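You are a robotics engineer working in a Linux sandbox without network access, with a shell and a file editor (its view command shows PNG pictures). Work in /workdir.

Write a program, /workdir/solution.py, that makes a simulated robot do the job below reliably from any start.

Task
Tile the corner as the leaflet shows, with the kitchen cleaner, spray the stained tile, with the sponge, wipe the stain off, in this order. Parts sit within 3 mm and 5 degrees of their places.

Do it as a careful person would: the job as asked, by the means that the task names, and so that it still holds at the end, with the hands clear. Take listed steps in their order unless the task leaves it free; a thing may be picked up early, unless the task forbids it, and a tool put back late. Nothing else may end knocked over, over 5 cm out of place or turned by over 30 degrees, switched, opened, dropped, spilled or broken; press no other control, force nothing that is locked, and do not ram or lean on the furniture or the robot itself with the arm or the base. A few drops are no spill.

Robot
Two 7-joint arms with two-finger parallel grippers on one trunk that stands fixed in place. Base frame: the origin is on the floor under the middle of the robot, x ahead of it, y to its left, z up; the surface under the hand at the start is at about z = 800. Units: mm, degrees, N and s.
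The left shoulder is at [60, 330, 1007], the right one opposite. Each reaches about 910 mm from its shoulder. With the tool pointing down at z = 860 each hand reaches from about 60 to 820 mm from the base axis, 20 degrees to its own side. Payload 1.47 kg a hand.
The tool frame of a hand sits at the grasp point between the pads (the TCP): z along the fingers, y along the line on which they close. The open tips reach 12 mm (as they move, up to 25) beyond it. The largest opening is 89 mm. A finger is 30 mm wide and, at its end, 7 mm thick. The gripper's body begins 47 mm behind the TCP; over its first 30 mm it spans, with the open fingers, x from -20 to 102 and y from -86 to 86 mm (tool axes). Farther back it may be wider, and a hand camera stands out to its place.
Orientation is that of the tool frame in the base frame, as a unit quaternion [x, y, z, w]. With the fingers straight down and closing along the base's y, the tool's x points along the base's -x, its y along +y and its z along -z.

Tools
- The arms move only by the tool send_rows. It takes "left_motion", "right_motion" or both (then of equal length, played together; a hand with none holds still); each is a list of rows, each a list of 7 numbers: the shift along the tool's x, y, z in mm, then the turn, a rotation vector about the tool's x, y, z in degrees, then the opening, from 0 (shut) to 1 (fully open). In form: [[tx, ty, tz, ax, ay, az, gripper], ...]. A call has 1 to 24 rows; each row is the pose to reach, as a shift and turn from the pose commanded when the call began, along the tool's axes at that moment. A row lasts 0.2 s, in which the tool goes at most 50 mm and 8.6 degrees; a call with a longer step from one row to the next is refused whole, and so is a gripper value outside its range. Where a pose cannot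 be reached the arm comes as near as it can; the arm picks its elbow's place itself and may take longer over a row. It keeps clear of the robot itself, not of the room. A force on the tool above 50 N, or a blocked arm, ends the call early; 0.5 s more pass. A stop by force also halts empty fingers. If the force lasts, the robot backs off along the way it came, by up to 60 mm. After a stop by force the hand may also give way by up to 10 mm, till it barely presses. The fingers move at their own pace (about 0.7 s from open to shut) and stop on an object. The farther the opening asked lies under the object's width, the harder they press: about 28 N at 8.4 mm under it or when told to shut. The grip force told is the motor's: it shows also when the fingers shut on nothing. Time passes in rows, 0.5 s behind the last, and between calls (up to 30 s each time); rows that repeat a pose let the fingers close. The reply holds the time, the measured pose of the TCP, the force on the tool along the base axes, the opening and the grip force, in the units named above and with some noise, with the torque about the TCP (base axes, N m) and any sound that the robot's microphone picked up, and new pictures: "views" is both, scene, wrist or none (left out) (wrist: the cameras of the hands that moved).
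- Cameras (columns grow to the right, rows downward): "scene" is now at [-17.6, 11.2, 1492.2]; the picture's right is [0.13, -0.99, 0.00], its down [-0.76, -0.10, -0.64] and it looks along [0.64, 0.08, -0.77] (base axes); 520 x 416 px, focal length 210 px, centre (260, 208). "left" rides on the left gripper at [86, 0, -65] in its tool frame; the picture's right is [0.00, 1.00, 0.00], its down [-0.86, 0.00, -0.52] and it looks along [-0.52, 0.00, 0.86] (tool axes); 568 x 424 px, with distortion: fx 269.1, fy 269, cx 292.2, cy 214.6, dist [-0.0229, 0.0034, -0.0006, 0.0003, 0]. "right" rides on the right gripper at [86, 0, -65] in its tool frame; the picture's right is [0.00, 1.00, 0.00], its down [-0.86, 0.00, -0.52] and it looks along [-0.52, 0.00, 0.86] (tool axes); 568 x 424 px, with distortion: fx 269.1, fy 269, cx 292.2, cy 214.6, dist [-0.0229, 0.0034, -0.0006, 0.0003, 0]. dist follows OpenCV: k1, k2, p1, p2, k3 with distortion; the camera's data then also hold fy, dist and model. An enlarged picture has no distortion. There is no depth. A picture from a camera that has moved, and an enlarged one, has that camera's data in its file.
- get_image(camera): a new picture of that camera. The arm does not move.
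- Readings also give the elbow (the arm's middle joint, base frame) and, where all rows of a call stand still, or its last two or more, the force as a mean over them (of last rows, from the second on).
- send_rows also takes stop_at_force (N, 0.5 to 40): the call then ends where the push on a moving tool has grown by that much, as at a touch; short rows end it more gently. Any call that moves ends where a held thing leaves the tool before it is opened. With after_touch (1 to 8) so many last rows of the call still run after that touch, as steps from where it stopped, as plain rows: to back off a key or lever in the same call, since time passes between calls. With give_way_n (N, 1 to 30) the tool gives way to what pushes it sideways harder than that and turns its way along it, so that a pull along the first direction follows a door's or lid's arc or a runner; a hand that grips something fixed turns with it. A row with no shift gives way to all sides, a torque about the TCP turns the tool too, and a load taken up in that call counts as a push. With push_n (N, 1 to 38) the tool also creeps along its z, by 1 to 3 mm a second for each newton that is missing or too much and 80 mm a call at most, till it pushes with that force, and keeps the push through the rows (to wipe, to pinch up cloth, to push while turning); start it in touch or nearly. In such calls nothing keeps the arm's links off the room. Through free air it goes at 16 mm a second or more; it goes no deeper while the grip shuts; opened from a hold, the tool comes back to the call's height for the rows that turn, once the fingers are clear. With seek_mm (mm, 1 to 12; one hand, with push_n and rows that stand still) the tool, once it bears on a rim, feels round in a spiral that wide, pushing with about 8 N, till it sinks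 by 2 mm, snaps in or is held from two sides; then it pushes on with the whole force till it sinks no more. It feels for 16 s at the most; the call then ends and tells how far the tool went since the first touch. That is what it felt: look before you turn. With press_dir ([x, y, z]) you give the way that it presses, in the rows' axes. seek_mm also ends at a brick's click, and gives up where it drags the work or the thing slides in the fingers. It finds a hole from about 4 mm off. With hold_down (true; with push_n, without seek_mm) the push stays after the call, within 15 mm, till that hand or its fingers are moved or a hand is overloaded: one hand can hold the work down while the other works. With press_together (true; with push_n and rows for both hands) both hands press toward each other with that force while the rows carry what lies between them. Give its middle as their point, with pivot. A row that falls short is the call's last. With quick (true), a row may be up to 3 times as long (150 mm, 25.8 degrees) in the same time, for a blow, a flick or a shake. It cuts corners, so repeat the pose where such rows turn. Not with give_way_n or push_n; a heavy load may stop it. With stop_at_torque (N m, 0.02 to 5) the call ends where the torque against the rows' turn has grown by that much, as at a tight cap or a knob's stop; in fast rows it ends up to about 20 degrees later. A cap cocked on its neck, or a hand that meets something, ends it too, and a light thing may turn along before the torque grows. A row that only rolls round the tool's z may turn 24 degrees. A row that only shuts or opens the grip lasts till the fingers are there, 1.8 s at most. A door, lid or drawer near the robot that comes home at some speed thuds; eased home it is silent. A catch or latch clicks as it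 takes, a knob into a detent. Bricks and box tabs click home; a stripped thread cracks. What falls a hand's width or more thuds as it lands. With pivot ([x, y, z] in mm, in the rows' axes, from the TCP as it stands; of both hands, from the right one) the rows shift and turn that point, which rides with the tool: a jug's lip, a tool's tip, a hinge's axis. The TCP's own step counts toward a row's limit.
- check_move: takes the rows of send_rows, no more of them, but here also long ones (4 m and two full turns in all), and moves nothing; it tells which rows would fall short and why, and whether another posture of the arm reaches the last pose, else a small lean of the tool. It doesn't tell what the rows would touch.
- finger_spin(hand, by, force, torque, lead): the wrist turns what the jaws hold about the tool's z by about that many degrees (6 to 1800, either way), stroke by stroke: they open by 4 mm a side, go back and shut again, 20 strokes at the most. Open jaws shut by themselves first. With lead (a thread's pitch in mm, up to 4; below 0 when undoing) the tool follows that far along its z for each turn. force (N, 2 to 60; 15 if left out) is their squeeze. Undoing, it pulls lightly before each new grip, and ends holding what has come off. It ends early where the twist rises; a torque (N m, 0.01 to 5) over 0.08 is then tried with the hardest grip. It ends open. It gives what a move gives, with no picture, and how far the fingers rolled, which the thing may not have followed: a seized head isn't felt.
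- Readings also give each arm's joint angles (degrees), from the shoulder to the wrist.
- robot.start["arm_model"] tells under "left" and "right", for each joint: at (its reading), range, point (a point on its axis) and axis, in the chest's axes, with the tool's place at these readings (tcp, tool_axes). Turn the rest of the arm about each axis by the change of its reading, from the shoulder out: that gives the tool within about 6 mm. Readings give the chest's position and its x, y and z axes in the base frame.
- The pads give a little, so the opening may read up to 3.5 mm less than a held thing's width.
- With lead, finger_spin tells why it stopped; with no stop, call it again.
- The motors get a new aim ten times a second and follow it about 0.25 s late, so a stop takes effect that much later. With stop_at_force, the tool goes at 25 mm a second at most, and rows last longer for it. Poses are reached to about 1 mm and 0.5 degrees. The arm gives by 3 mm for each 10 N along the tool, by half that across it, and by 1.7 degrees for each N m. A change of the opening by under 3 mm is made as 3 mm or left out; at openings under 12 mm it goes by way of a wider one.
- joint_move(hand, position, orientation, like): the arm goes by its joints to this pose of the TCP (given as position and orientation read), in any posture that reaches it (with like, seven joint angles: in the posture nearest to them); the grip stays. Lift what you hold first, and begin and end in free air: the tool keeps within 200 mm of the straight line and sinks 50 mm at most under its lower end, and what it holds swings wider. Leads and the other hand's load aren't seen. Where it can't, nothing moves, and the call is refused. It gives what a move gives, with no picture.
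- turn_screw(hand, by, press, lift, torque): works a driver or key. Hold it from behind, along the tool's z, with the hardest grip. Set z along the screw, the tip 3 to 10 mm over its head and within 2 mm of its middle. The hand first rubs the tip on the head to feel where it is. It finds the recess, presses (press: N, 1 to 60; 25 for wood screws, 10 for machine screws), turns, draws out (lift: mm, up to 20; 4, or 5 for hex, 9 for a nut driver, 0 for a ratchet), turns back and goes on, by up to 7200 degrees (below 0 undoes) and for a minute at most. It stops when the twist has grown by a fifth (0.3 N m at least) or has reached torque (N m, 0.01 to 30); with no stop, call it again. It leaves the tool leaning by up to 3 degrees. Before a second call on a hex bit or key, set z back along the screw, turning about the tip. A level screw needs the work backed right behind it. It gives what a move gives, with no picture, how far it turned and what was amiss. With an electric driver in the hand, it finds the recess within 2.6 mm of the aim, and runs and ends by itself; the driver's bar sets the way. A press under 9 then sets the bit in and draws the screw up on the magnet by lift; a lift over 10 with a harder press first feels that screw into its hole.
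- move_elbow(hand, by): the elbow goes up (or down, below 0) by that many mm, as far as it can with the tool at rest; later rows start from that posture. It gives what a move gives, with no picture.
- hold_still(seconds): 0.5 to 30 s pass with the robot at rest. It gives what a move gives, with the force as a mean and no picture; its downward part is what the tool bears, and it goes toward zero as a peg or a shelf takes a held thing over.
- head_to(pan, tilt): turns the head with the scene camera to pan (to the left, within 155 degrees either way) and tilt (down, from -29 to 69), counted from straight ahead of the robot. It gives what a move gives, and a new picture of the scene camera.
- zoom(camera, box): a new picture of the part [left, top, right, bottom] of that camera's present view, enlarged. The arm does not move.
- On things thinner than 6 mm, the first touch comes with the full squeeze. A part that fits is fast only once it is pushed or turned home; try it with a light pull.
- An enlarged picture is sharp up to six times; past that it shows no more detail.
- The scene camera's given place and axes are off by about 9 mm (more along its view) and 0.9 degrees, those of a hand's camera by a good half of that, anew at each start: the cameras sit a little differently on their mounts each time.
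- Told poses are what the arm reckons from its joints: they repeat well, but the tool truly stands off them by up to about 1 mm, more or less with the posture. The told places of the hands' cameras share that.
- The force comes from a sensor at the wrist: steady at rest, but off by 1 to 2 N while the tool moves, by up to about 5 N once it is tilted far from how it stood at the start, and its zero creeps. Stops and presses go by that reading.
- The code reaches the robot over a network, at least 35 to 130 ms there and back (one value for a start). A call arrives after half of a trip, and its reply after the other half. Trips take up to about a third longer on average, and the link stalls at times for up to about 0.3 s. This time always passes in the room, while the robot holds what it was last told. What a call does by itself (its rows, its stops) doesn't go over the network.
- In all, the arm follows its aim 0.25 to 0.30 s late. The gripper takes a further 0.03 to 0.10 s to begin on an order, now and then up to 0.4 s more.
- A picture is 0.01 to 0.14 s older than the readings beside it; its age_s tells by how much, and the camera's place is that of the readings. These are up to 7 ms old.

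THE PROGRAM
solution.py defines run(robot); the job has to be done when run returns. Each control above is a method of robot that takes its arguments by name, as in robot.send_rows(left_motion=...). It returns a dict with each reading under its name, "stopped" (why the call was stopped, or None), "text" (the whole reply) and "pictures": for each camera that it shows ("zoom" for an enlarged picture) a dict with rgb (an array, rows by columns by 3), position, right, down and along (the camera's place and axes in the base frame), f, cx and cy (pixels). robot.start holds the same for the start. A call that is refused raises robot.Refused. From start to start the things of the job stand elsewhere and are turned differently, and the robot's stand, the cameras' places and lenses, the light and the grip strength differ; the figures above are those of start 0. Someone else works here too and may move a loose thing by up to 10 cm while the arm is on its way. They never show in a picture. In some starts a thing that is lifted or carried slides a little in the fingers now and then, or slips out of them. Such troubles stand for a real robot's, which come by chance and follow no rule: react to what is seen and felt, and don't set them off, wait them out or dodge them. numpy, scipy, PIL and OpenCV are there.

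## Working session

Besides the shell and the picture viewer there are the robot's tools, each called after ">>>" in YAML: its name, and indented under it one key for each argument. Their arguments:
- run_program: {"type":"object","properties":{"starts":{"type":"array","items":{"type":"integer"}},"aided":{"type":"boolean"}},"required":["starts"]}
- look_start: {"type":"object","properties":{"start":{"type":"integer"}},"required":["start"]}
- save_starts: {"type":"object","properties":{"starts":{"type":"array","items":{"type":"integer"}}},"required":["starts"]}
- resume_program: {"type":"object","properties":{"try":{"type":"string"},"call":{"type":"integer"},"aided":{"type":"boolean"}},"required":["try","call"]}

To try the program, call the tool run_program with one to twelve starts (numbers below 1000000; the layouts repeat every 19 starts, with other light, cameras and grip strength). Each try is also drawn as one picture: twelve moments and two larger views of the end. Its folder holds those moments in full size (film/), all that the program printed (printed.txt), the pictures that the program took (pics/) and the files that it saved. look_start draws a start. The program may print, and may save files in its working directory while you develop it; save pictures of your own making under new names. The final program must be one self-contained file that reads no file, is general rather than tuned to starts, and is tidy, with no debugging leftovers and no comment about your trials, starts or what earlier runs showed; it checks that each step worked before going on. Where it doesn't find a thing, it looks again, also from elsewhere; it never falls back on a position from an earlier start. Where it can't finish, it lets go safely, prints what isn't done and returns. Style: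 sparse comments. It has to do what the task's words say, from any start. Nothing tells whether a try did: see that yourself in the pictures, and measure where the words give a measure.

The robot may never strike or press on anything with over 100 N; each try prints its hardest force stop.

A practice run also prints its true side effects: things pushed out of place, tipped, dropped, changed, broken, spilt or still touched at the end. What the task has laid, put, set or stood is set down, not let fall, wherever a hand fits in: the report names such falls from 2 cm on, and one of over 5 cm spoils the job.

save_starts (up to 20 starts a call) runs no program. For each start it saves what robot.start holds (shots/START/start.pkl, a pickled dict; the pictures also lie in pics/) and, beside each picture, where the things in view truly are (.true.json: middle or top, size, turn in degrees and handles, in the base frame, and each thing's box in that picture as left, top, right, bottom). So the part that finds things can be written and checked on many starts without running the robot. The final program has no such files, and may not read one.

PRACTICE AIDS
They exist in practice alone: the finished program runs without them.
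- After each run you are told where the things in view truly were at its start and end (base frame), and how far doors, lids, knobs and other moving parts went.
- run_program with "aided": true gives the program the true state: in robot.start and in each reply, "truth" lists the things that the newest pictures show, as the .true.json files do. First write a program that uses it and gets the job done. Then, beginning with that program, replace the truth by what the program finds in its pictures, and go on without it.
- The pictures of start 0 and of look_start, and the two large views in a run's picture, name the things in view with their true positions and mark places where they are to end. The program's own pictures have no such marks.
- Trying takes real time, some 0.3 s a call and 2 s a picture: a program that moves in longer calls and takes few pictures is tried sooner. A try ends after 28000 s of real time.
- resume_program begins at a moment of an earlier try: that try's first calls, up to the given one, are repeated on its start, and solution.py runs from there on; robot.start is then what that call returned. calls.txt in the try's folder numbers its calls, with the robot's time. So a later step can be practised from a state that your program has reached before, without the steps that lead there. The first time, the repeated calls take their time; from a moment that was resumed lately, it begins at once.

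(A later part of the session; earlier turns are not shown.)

```bash
cd /workdir && ls && cat src/a_base.py src/b_arm.py src/dbg.py mk.sh
```

```text
c10.npy
dv.py
ex.py
ex_bottle0.py
ex_bottle1.py
ex_floor.py
ex_floor2.py
ex_skirt.py
geo.py
geo2.py
kin.py
lay.py
lib0.py
lib1.py
lib2.py
mk.sh
mont.py
pics
runs
shots
solution.py
src
start0
t.py
v
import cv2
import numpy as np
from scipy import ndimage, optimize
from scipy.spatial.transform import Rotation

X, Y, Z = np.eye(3)


class Trouble(Exception):
    pass


class Slipped(Trouble):
    pass


def vec(*a):
    return np.array(a, float)


def unit(a):
    return a / np.linalg.norm(a, axis=-1, keepdims=True)


def wrap(a, period=360):
    return (a + period / 2) % period - period / 2


def rot(axis, deg):
    return Rotation.from_rotvec(unit(vec(*axis)) * np.radians(deg)).as_matrix()


def turn_of(R):
    return Rotation.from_matrix(R).as_rotvec(degrees=True)


def azimuth(v):
    return np.degrees(np.arctan2(v[1], v[0]))


def level(heading):
    return rot(Z, heading) @ X


def tool(heading, pitch=90):
    """Tool axes with the fingers pitched down from that heading and the camera on top."""
    return rot(Z, heading) @ rot(Y, pitch) @ vec((0, 0, 1), (0, -1, 0), (1, 0, 0))


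def tip(opening):
    """How far the fingertips stand beyond the TCP."""
    return np.sqrt(55 ** 2 - (opening / 2 - 9) ** 2) - 30.2


class Arm:
    def __init__(self, robot, side):
        self.robot, self.side = robot, side
        self.sign = 1 if side == 'left' else -1
        self.read(robot.start)
        self.opening = self.width
        self.resync()
        model = robot.start['arm_model'][side]
        chest, origin = vec(*robot.start['chest axes']).T, vec(*robot.start['chest position'])
        self.q0, self.limits = vec(*model['at']), vec(*model['range'])
        self.points = vec(*model['point']) @ chest.T + origin
        self.axes = unit(vec(*model['axis']) @ chest.T)
        self.tcp0 = chest @ model['tcp'] + origin
        self.axes0 = Rotation.from_matrix(chest @ vec(*model['tool_axes']).T).as_matrix()

    def read(self, reply):
        self.reply = reply
        self.p = vec(*reply[self.side + '_position'])
        self.R = Rotation.from_quat(reply[self.side + '_orientation']).as_matrix()
        self.width = reply[self.side + '_width']
        self.force = vec(*reply[self.side + '_ft_force'])
        self.moment = vec(*reply[self.side + '_moment'])
        self.q = vec(*reply[self.side + '_joint angles'])
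        return reply

    def resync(self):
        self.aim, self.aim_R = self.p.copy(), self.R.copy()

    def forward(self, q):
        R, t, points, axes = np.eye(3), np.zeros(3), [], []
        turns = Rotation.from_rotvec(self.axes * np.radians(q - self.q0)[:, None]).as_matrix()
        for p, a, M in zip(self.points, self.axes, turns):
            points.append(R @ p + t)
            axes.append(R @ a)
            t, R = t + R @ (p - M @ p), R @ M
        return R @ self.tcp0 + t, R @ self.axes0, vec(*points), vec(*axes)

    def spare(self, p, R):
        """How many mm of reach the arm has left at this pose."""
        flange = p - 150 * R[:, 2] - self.points[0]
        hand = R[:, 2]
        across = flange - hand * (flange @ hand)
        wrist = flange - 97 * hand - 76 * unit(across)
        return 649 - np.linalg.norm(wrist)

    def heading(self, R):
        """The heading of the tool, unwound to the range that this wrist can roll through."""
        middle = -50 * self.sign
        return middle + wrap(azimuth(R[:, 1]) + 90 - middle)

    def rows(self, way, step, turn):
        rows, p, R = [], self.aim, self.aim_R
        for goal, G in way:
            h0, h1 = self.heading(R), self.heading(G)
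            if np.linalg.norm(turn_of(R.T @ G)) < 30:
                h1 = h0 + wrap(h1 - h0)
            A = rot(Z, -h0) @ R
            rest = turn_of(A.T @ rot(Z, -h1) @ G)
            n = int(np.ceil(max(np.linalg.norm(goal - p) / step, (abs(h1 - h0) + np.linalg.norm(rest)) / turn, 1)))
            for t in np.arange(1, n + 1) / n:
                M = Rotation.from_rotvec(rest * t, degrees=True).as_matrix()
                rows.append((p + (goal - p) * t, rot(Z, h0 + (h1 - h0) * t) @ A @ M))
            p, R = goal, G
        return rows

    def follow(self, way, opening=None, step=40, turn=8, **options):
        """Moves through these poses; True if the touch asked for ended the move."""
        if opening is not None:
            self.opening = opening
        rows = self.rows(way, step, turn)
        for i in range(0, len(rows), 24):
            part = rows[i:i + 24]
            motion = [[*(self.aim_R.T @ (p - self.aim)).tolist(), *turn_of(self.aim_R.T @ R).tolist(),
                       min(float(self.opening) / 89, 1.0)] for p, R in part]
            stopped = self.read(self.robot.send_rows(**{self.side + '_motion': motion}, views='none', **options))['stopped']
            self.aim, self.aim_R = part[-1]
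            short = np.linalg.norm(self.p - self.aim) > 6 or np.linalg.norm(turn_of(self.R.T @ self.aim_R)) > 4
            if stopped or short or 'push_n' in options:
                self.resync()
            if stopped and 'as much as was asked' in stopped:
                return True
            if stopped and 'left the tool' in stopped:
                raise Slipped(f'the {self.side} hand lost what it held')
            if stopped:
                raise Trouble(f'the {self.side} arm was {stopped}')
            if short and 'push_n' not in options:
                raise Trouble(f'the {self.side} arm fell short of {part[-1][0].round()} {self.p} {self.q} {self.reply["text"][:0]}')
        return False

    def go(self, p, R=None, opening=None, **options):
        return self.follow([(vec(*p), self.aim_R if R is None else R)], opening, **options)

    def shift(self, by, **options):
        return self.go(self.aim + by, **options)

    def grip(self, opening):
        self.go(self.aim, opening=opening)
        return self.width

    def touch(self, by, force=3, step=1.5):
        return self.shift(by, step=max(step, np.linalg.norm(by) / 23.9), stop_at_force=force)

import pickle
np.set_printoptions(precision=1,suppress=True,linewidth=170)
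def say(s,t=''): print(t,s.side,s.p,'w',s.width,'f',s.force,'m',s.moment.round(2).tolist(),'q',s.q.round().astype(int).tolist(),s.reply['clock'])
Arm.say=say
def truth(rep,name): return [t for t in rep['truth'] if t['name']==name]
def extra(rep): return [l for l in rep['text'].split('\n') if not l.startswith(('left','right','chest','clock','head'))]
def prep(robot):
    if 'arm_model' not in robot.start:
        s=pickle.load(open('/workdir/shots/10/start.pkl','rb'))
        for k in ('arm_model','chest axes','chest position'): robot.start[k]=s[k]
def tr(robot,cam,name,near,tag=''):
    ts=truth(robot.get_image(camera=cam),name)
    if ts:
        t=min(ts,key=lambda t:np.linalg.norm(np.array(t['centre'])-near)); print('   TRUTH',tag,t['centre'],t.get('yaw'),t.get('tilt'),t.get('foot_top_z')); return t
#!/bin/bash
# experiment build
(cat src/a_base.py src/b_arm.py; for f in "$@"; do cat src/$f; done; cat src/dbg.py; grep -v '^import dv' ex.py) > solution.py
```

```bash
cd /workdir && cat ex.py && ls runs/028_start16 runs/028_start16/pics | head -100
```

```text
EYE=vec(86,0,-65); GAZE=vec(-.515,0,.857)
def over(target,R,d): return target-R@(EYE+GAZE*d),R
LOG=[]
def snap(A,tag):
    rep=A.robot.get_image(camera=A.side)
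    LOG.append(dict(tag=tag,side=A.side,pic=rep['pictures'][A.side],p=A.p,R=A.R,width=A.width,truth=rep.get('truth'),q=A.q))
def run(robot):
  try:
    R=Arm(robot,'right'); L=Arm(robot,'left')
    park={R:(vec(300,-430,1200),tool(90)),L:(vec(300,480,1200),tool(-90))}
    T=robot.start['truth']; P=vec(*truth(robot.start,'corner panel')[0]['centre']); O=vec(P[0]-5.8,P[1]+5.7,835)
    L.go([320,260,1130],tool(-180,72)); snap(L,'survey'); R.go([320,-190,1130],tool(180,72)); snap(R,'survey')
    R.go(*park[R])
    for A in (L,R):
        s=A.sign
        for h,pit,d,dy in ((180,90,300,40),(180,72,230,70),(135,100,240,0),(90,90,230,-10),(90,65,230,60),(20,60,235,40)):
            try: A.go(*over(O+Y*dy*s,tool(-s*h,pit),d)); snap(A,'calib')
            except Trouble as e: print(e,h,pit)
        A.go([*(O+Y*87*s)[:2],1000],tool(-s*160),0); A.go(O+Y*87*s+Z*(tip(0)+10),tool(-s*180)); A.touch(-Z*16,3,.7); print(A.side,'floor',A.p[2]-tip(A.width),A.force,A.width); LOG.append(dict(tag='floor',side=A.side,z=A.p[2]-tip(A.width)+.3*A.force[2]))
        A.say('floor'); A.shift(Z*130)
        for src,h in ((((-148,145),90),((-121,275),0),((26,255),0),((26,325),0)) if s>0 else (((-148,-2),90),((-148,-149),90),((-148,-296),90))):
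            A.go([*(P+vec(*src,0))[:2],1000],tool(-s*h),70); A.go([*A.aim[:2],930]); snap(A,'tile'); A.shift(Z*70)
        if s<0:
            A.go(P+vec(-40,-296,140),tool(180),89); snap(A,'rack')
            A.go(P+vec(-110,-296,110),tool(180),89); snap(A,'rack')
            for x in (-71,25): A.go(P+vec(x,-296,110),tool(90),60); snap(A,'skirt')
        A.go([*A.p[:2],1100]); A.go(*park[A])
    R.go([520,-220,1220],tool(0,22),89); snap(R,'far'); R.say('far')
    R.go([540,-380,1220],tool(0,25)); snap(R,'far'); R.say('far')
    t=[t for l in LOG if l['tag']=='far' for t in l['truth'] if t['name']=='kitchen cleaner'][0]; c=vec(*t['centre'][:2],1030)
    a=azimuth(c-R.points[0])
    for dh in (0,-35): R.go(*over(c,tool(a+dh,25),270)); snap(R,'bottle'); R.say('bottle')
    sp=[t for l in LOG if l['tag']=='far' for t in l['truth'] if t['name']=='sponge'][0]
    R.go([500,-280,1200],tool(0,60)); R.go(*over(vec(*sp['centre']),tool(0,65),330)); snap(R,'sponge')
    if P[0]>500:
        R.go([450,-120,1150],tool(90),42); L.go([450,200,1200],tool(-90,15)); snap(L,'hand'); R.go([450,-120,1150],tool(0)); snap(L,'hand')
  finally:
    pickle.dump(LOG,open('log.pkl','wb'))
runs/028_start16:
calls.txt
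film
film.png
log.pkl
pics
printed.txt
solution.py

runs/028_start16/pics:
000_left.json
000_left.png
000_right.json
000_right.png
000_scene.json
000_scene.png
002_left.json
002_left.png
004_right.json
004_right.png
008_left.json
008_left.png
010_left.json
010_left.png
013_left.json
013_left.png
015_left.json
015_left.png
017_left.json
017_left.png
020_left.json
020_left.png
030_left.json
030_left.png
035_left.json
035_left.png
039_left.json
039_left.png
044_left.json
044_left.png
050_right.json
050_right.png
053_right.json
053_right.png
055_right.json
055_right.png
058_right.json
058_right.png
060_right.json
060_right.png
063_right.json
063_right.png
073_right.json
073_right.png
077_right.json
077_right.png
082_right.json
082_right.png
086_right.json
086_right.png
088_right.json
088_right.png
090_right.json
090_right.png
093_right.json
093_right.png
098_right.json
098_right.png
100_right.json
100_right.png
102_right.json
102_right.png
105_right.json
105_right.png
108_right.json
108_right.png
112_left.json
112_left.png
114_left.json
114_left.png
```

```bash
cd /workdir && cat ex_floor2.py && echo ------- && cat ex_bottle1.py && echo ---- && cat dv.py lay.py mont.py && echo ---- && cat geo.py geo2.py
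```

```text
def feel(A,d,reach,force=3,step=.6):
    return A.touch(d*reach,force,step)
def pick(A,c,h,w,e,off=0):
    Q=tool(h); top=vec(c[0]+off,c[1],829.6)
    A.go([*A.p[:2],1000]); A.go([*top[:2],1000],Q,w+6); A.go(top+Z*(tip(w)+5),step=30); A.go(top+Z*(tip(w)-e),step=5)
    A.grip(0); return vec(0,0,A.p[2]-824.6)
def lay(A,hold,c,u,v,w,h,phi,name,psi=5.5,zb=1.5):
    Q0=tool(h); arm=hold+Q0.T@(u*56.5+v*w/2-Z*5)
    def pose(K,phi,psi):
        Q=rot(np.cross(Z,u),psi)@rot(np.cross(Z,v),phi)@Q0
        return K-Q@arm,Q
    def rel(): d=A.p+A.R@arm-c; return np.round([d@u-57,d@v-w/2-.5,d[2]],1).tolist()
    K=c+u*(57-2.5)+v*(w/2+.5-1.8-(5-zb)*np.tan(np.radians(phi)))+Z*zb
    p,Q=pose(K,phi,psi); back=v*60*(phi>15); s=A.aim; via=p+back
    if s[0]<c[0]-100: mid=vec(s[0],via[1],915)
    else: mid=vec(min(via[0],c[0]-10),s[1],915)
    A.follow([(s+Z*25,A.aim_R),([*s[:2],915],A.aim_R),(mid,Q0),(vec(*via[:2],915),Q0),(p+Z*22+back*.3,Q),(p+Z*12,Q)],step=35)
    t=truth(A.robot.get_image(camera=A.side),name); t=min(t,key=lambda t:np.linalg.norm(vec(*t['centre'])-A.p)); h2=A.R.T@(vec(*t['centre'])-A.p)
    if h2[2]-hold[2]>1.5: print('   slid',h2-hold); arm=arm+vec(0,0,h2[2]-hold[2]); p,Q=pose(K,phi,psi)
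    A.go(p+Z*5,step=4)
    t=A.go(p-Z*1,step=1,stop_at_force=2.5); out=[('in',t,rel())]
    t=feel(A,u,5,2.5); out.append(('u',t,rel()))
    t=feel(A,v,5,3); out.append(('v',t,rel()))
    print('  ',*out)
    A.grip(w+4); A.shift(-A.R[:,2]*30,step=10); A.go(A.aim+Z*50+back*.5,Q0)
def run(robot):
    R=Arm(robot,'right'); L=Arm(robot,'left')
    park={R:(vec(300,-430,1200),tool(90)),L:(vec(300,480,1200),tool(-90))}
    L.go(*park[L])
    P=vec(*truth(robot.start,'corner panel')[0]['centre']); O=vec(P[0]-5.8,P[1]+5.7,835)
    jobs=[(R,(-148,-296),90,55,(0,-145),X,Y,180,25,-1.5),(R,(-148,-149),90,55,(0,-87),X,Y,180,7,0),
          (L,(-148,145),-90,55,(0,87),X,Y,-180,6,0),(L,(-121,275),-180,55,(0,145),X,Y,-180,7,0),
          (L,(26,255),-180,35.7,(38.67,0),Y,-X,-90,26,0),(L,(26,325),-180,35.7,(0,0),Y,-X,-90,10,0),(R,(-148,-2),90,35.7,(-38.67,0),Y,-X,90,10,0)]
    last=R
    for A,s,hp,w,cell,u,v,h,phi,off in jobs:
        if A is not last: last.go([*last.p[:2],1100]); last.go(*park[last]); last=A
        c=O+vec(*cell,0); name='white floor tile' if w>50 else 'grey floor tile'; src=P+vec(*s,0)
        for i in range(3):
            try:
                hold=pick(A,src,hp,w,9.5,off); lay(A,hold,c,u,v,w,h,phi,name); break
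            except Slipped:
                A.say('SLIP'); t=tr(robot,A.side,name,A.p)
                if not t or np.linalg.norm(vec(*t['centre'])-src)>52 or t['centre'][2]!=824: break
                src=vec(*t['centre'])
        print(cell,end=''); tr(robot,A.side,name,c)
-------
import dv
def pick_skirt(A,c,e=12):
    Q=tool(90); p=vec(c[0],c[1],916-e+tip(9))
    A.go([*A.p[:2],1020]); A.go([*p[:2],1020],Q,25); A.go(p,step=25)
    A.grip(0); h=vec(0,0,A.p[2]-811)
    A.shift(Z*30,step=10); A.go([*p[:2],1090],step=20)
    return h
def stand(A,h,c,n,u,Q0,lean=6,psi=3,deep=8):
    def pose(K,psi):
        M=rot(np.cross(Z,n),lean)@rot(np.cross(Z,u),psi)
        b=K-M@(u*56.5-n*4.5)
        return b-M@Q0@h, M@Q0
    K=c+u*57
    p,Q=pose(K-u*1.5+n*6+Z*20,psi)
    A.go([*(p+n*10)[:2],1090],Q0,step=20,turn=5); A.go(p+n*10+Z*40,Q,step=20,turn=2); A.go(p,Q,step=15)
    A.go(*pose(K-u*1.5+n*3+Z*6,psi),step=5)
    A.touch(-n*6,2,.6)
    K=K+n*((A.p-pose(K-u*1.5+Z*6,psi)[0])@n+.2)
    A.go(*pose(K-u*1.5-Z*3,psi),step=1,stop_at_force=4)
    A.go(*pose(K+u*.8-Z*3,psi),step=1)
    A.go(*pose(K+u*.3-Z*3,0),step=1,turn=.6,stop_at_force=4)
    A.go(*pose(K+n*.3-Z*deep,0),step=1,stop_at_force=3)
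    A.grip(14); A.shift(Z*40,step=10)
def bottle(robot,cam='right'):
    t=truth(robot.get_image(camera=cam),'kitchen cleaner')
    if not t: t=truth(robot.get_image(camera='scene'),'kitchen cleaner')
    t=t[0]; az=wrap(t['yaw']+180); c=np.array(t['centre'])-2.7*level(az); c[2]=t['foot_top_z'][0]
    print('  BOTTLE',c,az,t['tilt']); return c,az
def head_hold(c,h,pitch):
    return c+Z*258-level(h)*np.interp(pitch,[20,50,90],[14,8,0]),tool(h,pitch)
def take(A,p,R,opening):
    A.go(p-R[:,2]*70+Z*70*(1+R[2,2]),R,opening,step=30); A.say('pre'); A.go(p-R[:,2]*55,step=25); A.go(p,step=5,stop_at_force=3); A.grip(0); A.say('took')
def release(A,p,R,opening):
    A.go(p+Z*6,R,step=15,turn=4); A.touch(-Z*12,5); A.say('down'); A.grip(opening); A.shift(-R[:,2]*70,step=15); A.shift(Z*70*(1+R[2,2]))
def run(robot):
    R=Arm(robot,'right'); L=Arm(robot,'left')
    L.go([280,480,1200],tool(-135))
    P=truth(robot.start,'corner panel')[0]['centre']; x0,y0=P[0]-5.8,P[1]+5.7
    for i in range(4):
        try: h=pick_skirt(R,(P[0]-71,P[1]-296)); break
        except Slipped: R.say('SLIP'); R.grip(25)
    stand(R,h,vec(x0+69.2,y0,840),-X,Y,tool(90))
    view(R,x0,y0); R.go([*R.p[:2],1150]); R.go([520,-250,1250],tool(0,60)); R.say('look')
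    c0,az=bottle(robot); a0=azimuth(c0-R.points[0]); h0=a0+wrap(az-a0,180); best=None
    for mis in range(0,25,5):
        for pit in (50,40,30,20):
            h=h0-np.sign(h0-a0)*mis; sc=min(R.spare(*head_hold(c0,h,pit)),50)-mis*.7+pit*.3
            if best is None or sc>best[0]: best=sc,h,pit
    _,h1,pit=best; print(best)
    p0,Q0=head_hold(c0,h1,pit); take(R,p0,Q0,60); R.shift(Z*30,step=8); R.say('lift'); bottle(robot)
    S=vec(x0-6,np.clip(40,y0-60,y0+100),840); h2=20
    p,Q=head_hold(S,h2,pit)
    R.follow([(p0+vec(-60,0,150),Q0),(p+Z*130,Q)],step=20,turn=4); R.say('over')
    release(R,p,Q,60); c,H=bottle(robot)
    h3=75+wrap(H-75,180); H1=30; turn=wrap(H1-H)
    if abs(turn)>150: h3,turn=h3+180*(turn<0) if h3<0 else h3,turn
    if h3+turn>200 or h3+turn<-90: h3-=180*np.sign(turn)
    print('turn',H,h3,turn)
    take(R,*head_hold(c,h3,90),60); R.shift(Z*8,step=4); release(R,*head_hold(S,h3+turn,90),60); c,H=bottle(robot)
    Q=tool(H,15); p=c+rot(Z,H)@vec(-16,0,97)
    R.go(p-level(H)*130+Z*260,tool(H,70)); R.say('back'); R.go(p-Q[:,2]*110+Z*60,Q,89); R.say('low')
    R.go(p-Q[:,2]*80); R.go(p,step=5,stop_at_force=3); R.grip(0); R.say('body'); robot.get_image(camera='right')
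    R.go(p+Z*30,step=8); R.say('lift')
    B=rot(Z,-10)@rot(Y,50); N=vec(x0+60,y0,875)-B[:,0]*190; O=N-B@vec(58,0,259)
    R.go(vec(p[0]-120,y0,1010),Q,step=15); R.go(O+B@vec(-16,0,97),B@tool(0,15),step=15,turn=4); R.say('aim'); bottle(robot)
    QL=B@tool(-90,20); T=O+B@vec(15,0,204)
    L.go(T-QL[:,2]*120+Z*100,tool(-100,70)); L.say('near')
    L.go(T-QL[:,2]*100,QL,80); L.say('side'); robot.get_image(camera='left'); L.go(T-QL[:,2]*10,QL,step=10); L.say('trigger'); robot.get_image(camera='left')
    robot.get_image(camera='scene')
    for i in range(3):
        L.grip(0); L.say('squeeze'); rep=L.reply; print(extra(rep),rep['left_finger_force']); rep=robot.get_image(camera='left'); print([t['now'] for t in rep['truth'] if 'cleaner trig' in t['name']])
        L.grip(72); print(extra(L.reply))
    L.go(T-QL[:,2]*140,QL); robot.get_image(camera='scene'); L.go([280,480,1200],tool(-135))
    R.go(vec(p[0]-120,y0,1010),Q,step=15,turn=4); R.go(p+Z*30,step=15); R.go(p+Z*5); R.touch(-Z*10,5); R.grip(89); R.go(p-Q[:,2]*110+Z*10,step=15); bottle(robot)

    R.go(p-level(H)*130+Z*260,tool(H,70))
    take(R,*head_hold(c,h3+turn,90),60); R.shift(Z*8,step=4); release(R,*head_hold(S,h3,90),60); c,H=bottle(robot)
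    p,Q=head_hold(c,h2,pit); take(R,p,Q,60); R.shift(Z*30,step=8)
    R.follow([(p+Z*130,Q),(p0+vec(-60,0,150),Q0),(p0+Z*40,Q0)],step=20,turn=4); release(R,p0,Q0,60); bottle(robot)
    R.go([480,-250,1150],tool(0,80)); view(R,x0,y0)
    sp=vec(*truth(robot.start,'sponge')[0]['centre'])
    R.go([*R.p[:2],1050]); R.go([sp[0]-40,sp[1],1030],tool(0,90)); pic=robot.get_image(camera='right')['pictures']['right']
    im=pic['rgb'].astype(float); m=(im[...,1]>im[...,0]*1.15)&(im[...,1]>im[...,2]*1.15)
    v,u=np.nonzero(m); d=(u-pic['cx'])[:,None]/pic['f']*vec(*pic['right'])+(v-pic['cy'])[:,None]/pic['f']*vec(*pic['down'])+vec(*pic['along'])
    P=vec(*pic['position'])+d*((832-pic['position'][2])/d[:,2])[:,None]; P=P[np.linalg.norm(P[:,:2]-sp[:2],axis=1)<62,:2]
    (cx,cy),(a,b),ang=cv2.minAreaRect(P.astype('f4')); ang+=90*(a<b); print('sponge',cx,cy,a,b,ang)
    hs=45+wrap(ang-45,180); g=vec(sp[0],sp[1],832-22+tip(55))
    R.go(g+Z*80,tool(hs),85); R.go(g,step=10); R.grip(45); R.say('sponge'); R.shift(Z*40,step=10); R.go([*g[:2],1030]); robot.get_image(camera='right')
    w=vec(x0+60-45,y0,g[2]-802+852)
    R.go(w+vec(-20,0,140),tool(180)); R.go(w-X*8); R.touch(X*14,3); R.say('touch'); robot.get_image(camera='right')
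    w=R.aim.copy()
    for i in range(3):
        R.follow([(w+vec(0,35,0),R.aim_R),(w+vec(0,-35,0),R.aim_R),(w+vec(0,-35,12),R.aim_R),(w+vec(0,35,12),R.aim_R),(w,R.aim_R)],step=15,push_n=6,press_dir=(R.aim_R.T@X).tolist()); R.say('wipe'); print(extra(R.reply))
        w=R.aim.copy(); R.shift(-X*40); robot.get_image(camera='right'); R.go(w)
    R.shift(-X*30); R.shift(Z*130); view(R,x0,y0)
def view(A,x0,y0):
    A.go([*A.p[:2],1050]); A.go([x0-20,y0,1050],tool(0,75)); A.go([x0-20,y0,960],tool(0,55)); A.say('view'); A.robot.get_image(camera='right'); A.robot.zoom(camera='right',box=[184,100,384,250]); A.go([x0-20,y0,1050],tool(0,75))
----
import json,cv2,numpy as np
def load(f):
    d=json.load(open(f[:-4]+'.json'))
    for k in ('position','right','down','along'): d[k]=np.array(d[k])
    d['rgb']=cv2.imread(f)[...,::-1].copy()
    return d
def proj(p,X):
    X=np.asarray(X,float)-p['position']
    z=X@p['along']; x=X@p['right']/z; y=X@p['down']/z
    if 'dist' in p:
        k1,k2,p1,p2,k3=p['dist']; r=x*x+y*y; k=1+r*(k1+r*(k2+r*k3))
        x,y=x*k+2*p1*x*y+p2*(r+2*x*x), y*k+p1*(r+2*y*y)+2*p2*x*y
    return np.stack([p['f']*x+p['cx'],p.get('fy',p['f'])*y+p['cy']],-1)
def ray(p,uv):
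    uv=np.asarray(uv,float).reshape(-1,2)
    K=np.array([[p['f'],0,p['cx']],[0,p.get('fy',p['f']),p['cy']],[0,0,1]])
    n=cv2.undistortPoints(uv[:,None],K,np.array(p.get('dist',[0]*5),float))[:,0]
    d=n[:,:1]*p['right']+n[:,1:]*p['down']+p['along']
    return d/np.linalg.norm(d,axis=1)[:,None]
def hit(p,uv,val,ax=2):
    d=ray(p,uv); return p['position']+d*((val-p['position'][ax])/d[:,ax])[:,None]
def tri(obs):
    A=np.zeros((3,3));b=np.zeros(3)
    for p,uv in obs:
        d=ray(p,uv)[0]; M=np.eye(3)-np.outer(d,d); A+=M; b+=M@p['position']
    X=np.linalg.solve(A,b)
    return X,[np.round(proj(p,X)-uv,1) for p,uv in obs]
import json,glob,numpy as np
LAY={}
for n in range(19):
    T={}
    for f in glob.glob(f'/workdir/shots/{n}/pics/*.true.json'):
        j=json.load(open(f))
        for t in (j if isinstance(j,list) else j['things']): T[t['name']]=t
    LAY[n]=T
import sys,cv2,numpy as np,glob
# usage: mont.py out cols scale flip files...
out,cols,sc,flip=sys.argv[1],int(sys.argv[2]),float(sys.argv[3]),int(sys.argv[4])
ims=[]
for f in sys.argv[5:]:
    im=cv2.imread(f)
    if flip and 'scene' not in f and 'film' not in f: im=im[::-1,::-1].copy()
    g=min(2.0,max(1,200/np.percentile(im,97)))
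    im=np.clip(im*g,0,255).astype('uint8')
    c=np.zeros((430,570,3),'uint8'); s=min(570/im.shape[1],430/im.shape[0],1)
    if s<1: im=cv2.resize(im,None,fx=s,fy=s,interpolation=cv2.INTER_AREA)
    c[:im.shape[0],:im.shape[1]]=im[:430,:570]
    c=cv2.resize(c,None,fx=sc,fy=sc,interpolation=cv2.INTER_CUBIC if sc>1 else cv2.INTER_AREA)
    cv2.putText(c,f.split('/')[-1][:-4],(4,14),0,0.5,(0,255,255),1)
    ims.append(c)
while len(ims)%cols: ims.append(ims[0]*0)
cv2.imwrite(out,np.vstack([np.hstack(ims[i:i+cols]) for i in range(0,len(ims),cols)]))
----
from dv import *
import glob,sys
from scipy.spatial.transform import Rotation as Rot
from scipy.optimize import least_squares
from scipy.ndimage import map_coordinates, gaussian_filter
np.set_printoptions(precision=2,suppress=True,linewidth=150)
def fix(p,c):
    R=np.column_stack([p['right'],p['down'],p['along']]); R2=R@Rot.from_rotvec(np.radians(c[3:6])).as_matrix()
    q=dict(p); q['position']=p['position']+R@c[:3]; q['right'],q['down'],q['along']=R2.T
    return q
names='x0 y0 P t h zf wx wy wt wz'.split()
g0=np.array([406.,15.5,116,2,5,831,469.5,-169.5,12,936])
def boxes(g):
    x0,y0,P,t,h,zf,wx,wy,wt,wz=g; B=[]
    for k in (-1.5,-1,-.5,.5,1,1.5): B.append([x0-P/2,x0+P/2,y0+k*P-t/2,y0+k*P+t/2,zf,zf+h])
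    for k in (-.5,.5): B.append([x0+k*P-t/2,x0+k*P+t/2,y0-1.5*P,y0+1.5*P,zf,zf+h])
    for k in (-1/6,1/6): B.append([x0+k*P-t/2,x0+k*P+t/2,y0-.5*P,y0+.5*P,zf,zf+h])
    B.append([wx,wx+wt,wy-wt,201.5,816,wz]); B.append([330.5,wx,wy-wt,wy,816,wz])
    return np.array(B)
def samples(B,eye):
    S=[]
    for i,b in enumerate(B):
        ax=0 if b[1]-b[0]<b[3]-b[2] else 1
        for side in (0,1):
            if i==0 and side==0 or i==7 and side==1: continue
            vis=(eye[ax]-b[2*ax+side])*(2*side-1)>0
            n=int((b[3-2*ax]-b[2-2*ax])/5)
            for t in np.linspace(.04,.96,n): S.append((i,ax,side,0 if vis and i<10 else 1,t))
    return np.array(S)
def pts(B,S):
    i,ax,side,top=S[:,:4].T.astype(int); t=S[:,4]; X=np.zeros((len(S),3)); r=np.arange(len(S))
    X[r,ax]=B[i,2*ax+side]; X[r,1-ax]=B[i,2-2*ax]*(1-t)+B[i,3-2*ax]*t; X[:,2]=B[i,4+top]
    D=np.zeros_like(X); D[r,1-ax]=1; N=np.zeros_like(X); N[r,ax]=2*side-1
    return X,D,N
def hidden(B,X,eye):
    d=eye-X; o=X+d/np.linalg.norm(d,axis=1)[:,None]*0.3
    lo=(B[None,:,0::2]-o[:,None])/d[:,None]; hi=(B[None,:,1::2]-o[:,None])/d[:,None]
    a=np.minimum(lo,hi).max(2); b=np.maximum(lo,hi).min(2)
    return ((a<b)&(b>0)&(a<1))
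def measure(p,B,mm):
    S=samples(B,p['position']); X,D,N=pts(B,S)
    H=hidden(B,X+N*.2,p['position']).any(1)|hidden(B,X+N*.2+D*3,p['position']).any(1)|hidden(B,X+N*.2-D*3,p['position']).any(1)
    u=proj(p,X); d=proj(p,X+D)-u; sc=p['f']/((X-p['position'])@p['along']); d/=np.linalg.norm(d,axis=1)[:,None]; n=d[:,::-1]*[1,-1]
    n*=np.sign(((proj(p,X+N)-u)*n).sum(1))[:,None]
    h,w=p['rgb'].shape[:2]; ok=~H&(u>8).all(1)&(u<[w-8,h-8]).all(1)&(sc>0)
    if 'dist' in p: ok&=(u[:,1]<260)
    S,u,n,d,sc=S[ok],u[ok],n[ok],d[ok],sc[ok]
    if not len(S): return S,u,n,sc
    ts=np.linspace(-1,1,41); off=ts[None]*np.maximum(mm*sc,2)[:,None]
    def val(o): return np.mean([map_coordinates(p['g'],(u[:,None]+o[...,None]*n[:,None]+k*d[:,None]).transpose(2,0,1)[::-1],order=1,mode='nearest') for k in (-2,0,2)],0)
    G=(val(off+.7)-val(off-.7))*np.where(S[:,0]<10,1,-1)[:,None]
    k=G.argmax(1).clip(1,39); r=np.arange(len(S)); a,b,c=G[r,k-1],G[r,k],G[r,k+1]
    o=off[r,k]+np.clip(.5*(a-c)/(a-2*b+c-1e-6),-1,1)*(off[:,1]-off[:,0])
    ok=(b>6)&(b>=a)&(b>=c)
    return S[ok],(u+o[:,None]*n)[ok],n[ok],sc[ok]
if __name__=='__main__':
    P=[load(f) for f in sorted(glob.glob('runs/005_start10/pics/*.png'))[3:]]
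    for p in P: p['g']=gaussian_filter(p['rgb'].astype(float).mean(2),.7)
    c=np.zeros(6); g=g0.copy()
    for mm,free in ((9,2),(7,2),(5,2),(3,6),(2,10),(1.5,10),(1.2,10)):
        M=[measure(fix(p,c),boxes(g),mm) for p in P]
        def res(v):
            gg=g.copy(); gg[:free]=v[6:]; B=boxes(gg)
            return np.concatenate([((proj(fix(p,v[:6]),pts(B,S)[0])-u)*n).sum(1)/sc for p,(S,u,n,sc) in zip(P,M) if len(S)])
        s=least_squares(res,np.r_[c,g[:free]],loss='soft_l1',f_scale=.4); c=s.x[:6]; g[:free]=s.x[6:]
        print(mm,c,dict(zip(names,g.round(2).tolist())),len(s.fun),np.median(abs(s.fun)))
    # per-picture shifts
    M=[measure(fix(p,c),boxes(g),2) for p in P]
    for p,(S,u,n,sc) in zip(P,M):
        if len(S)<30: continue
        s=least_squares(lambda v:((proj(fix(p,c),pts(boxes(g),S)[0]+v)-u)*n).sum(1)/sc,np.zeros(3),loss='soft_l1',f_scale=.3)
        print(p['position'],round(p['f']),s.x,len(S),np.median(abs(s.fun)).round(2))
    np.save('c10.npy',c)
from geo import *
P=[load(f) for f in sorted(glob.glob('runs/005_start10/pics/*.png'))[3:]]
for p in P: p['g']=gaussian_filter(p['rgb'].astype(float).mean(2),.7)
c=np.load('c10.npy'); g=np.array([400.2,15.7,116,2,4,835,469.4,-169,12,936])
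du=np.zeros(2)
def f2(p,c,du):
    q=fix(p,c); q['cx']+=du[0]; q['cy']+=du[1]; return q
for use in ('all','zoom'):
  Q=P if use=='all' else [p for p in P if 'dist' not in p]
  for mm in (2,1.5,1.2):
    M=[measure(f2(p,c,du),boxes(g),mm) for p in Q]
    def res(v):
        B=boxes(v[8:])
        return np.concatenate([((proj(f2(p,v[:6],v[6:8]),pts(B,S)[0])-u)*n).sum(1)/sc for p,(S,u,n,sc) in zip(Q,M) if len(S)]+[(v[6:8]-du)*(100 if use=='zoom' else 0)])
    s=least_squares(res,np.r_[c,du,g],loss='soft_l1',f_scale=.3); c=s.x[:6]; du=s.x[6:8]; g=s.x[8:]
    print(mm,c,du,dict(zip(names,g.round(2).tolist())),len(s.fun),np.median(abs(s.fun)))
ims=[]
for k in (1,4,22,7):
    p=f2(P[k],c,du); S,u,n,sc=measure(p,boxes(g),1.5); im=cv2.resize(p['rgb'][...,::-1],None,fx=1.5,fy=1.5)[:630,:850].copy(); im=np.clip(im*1.5,0,255).astype('uint8')
    for a in proj(p,pts(boxes(g),S)[0]): cv2.circle(im,tuple(((a+.5)*1.5-.5).round().astype(int)),1,(0,0,255),-1)
    for a in u: cv2.circle(im,tuple(((a+.5)*1.5-.5).round().astype(int)),0,(0,255,0),-1)
    ims.append(im)
cv2.imwrite('v/a.png',np.vstack([np.hstack(ims[:2]),np.hstack(ims[2:])]))
```

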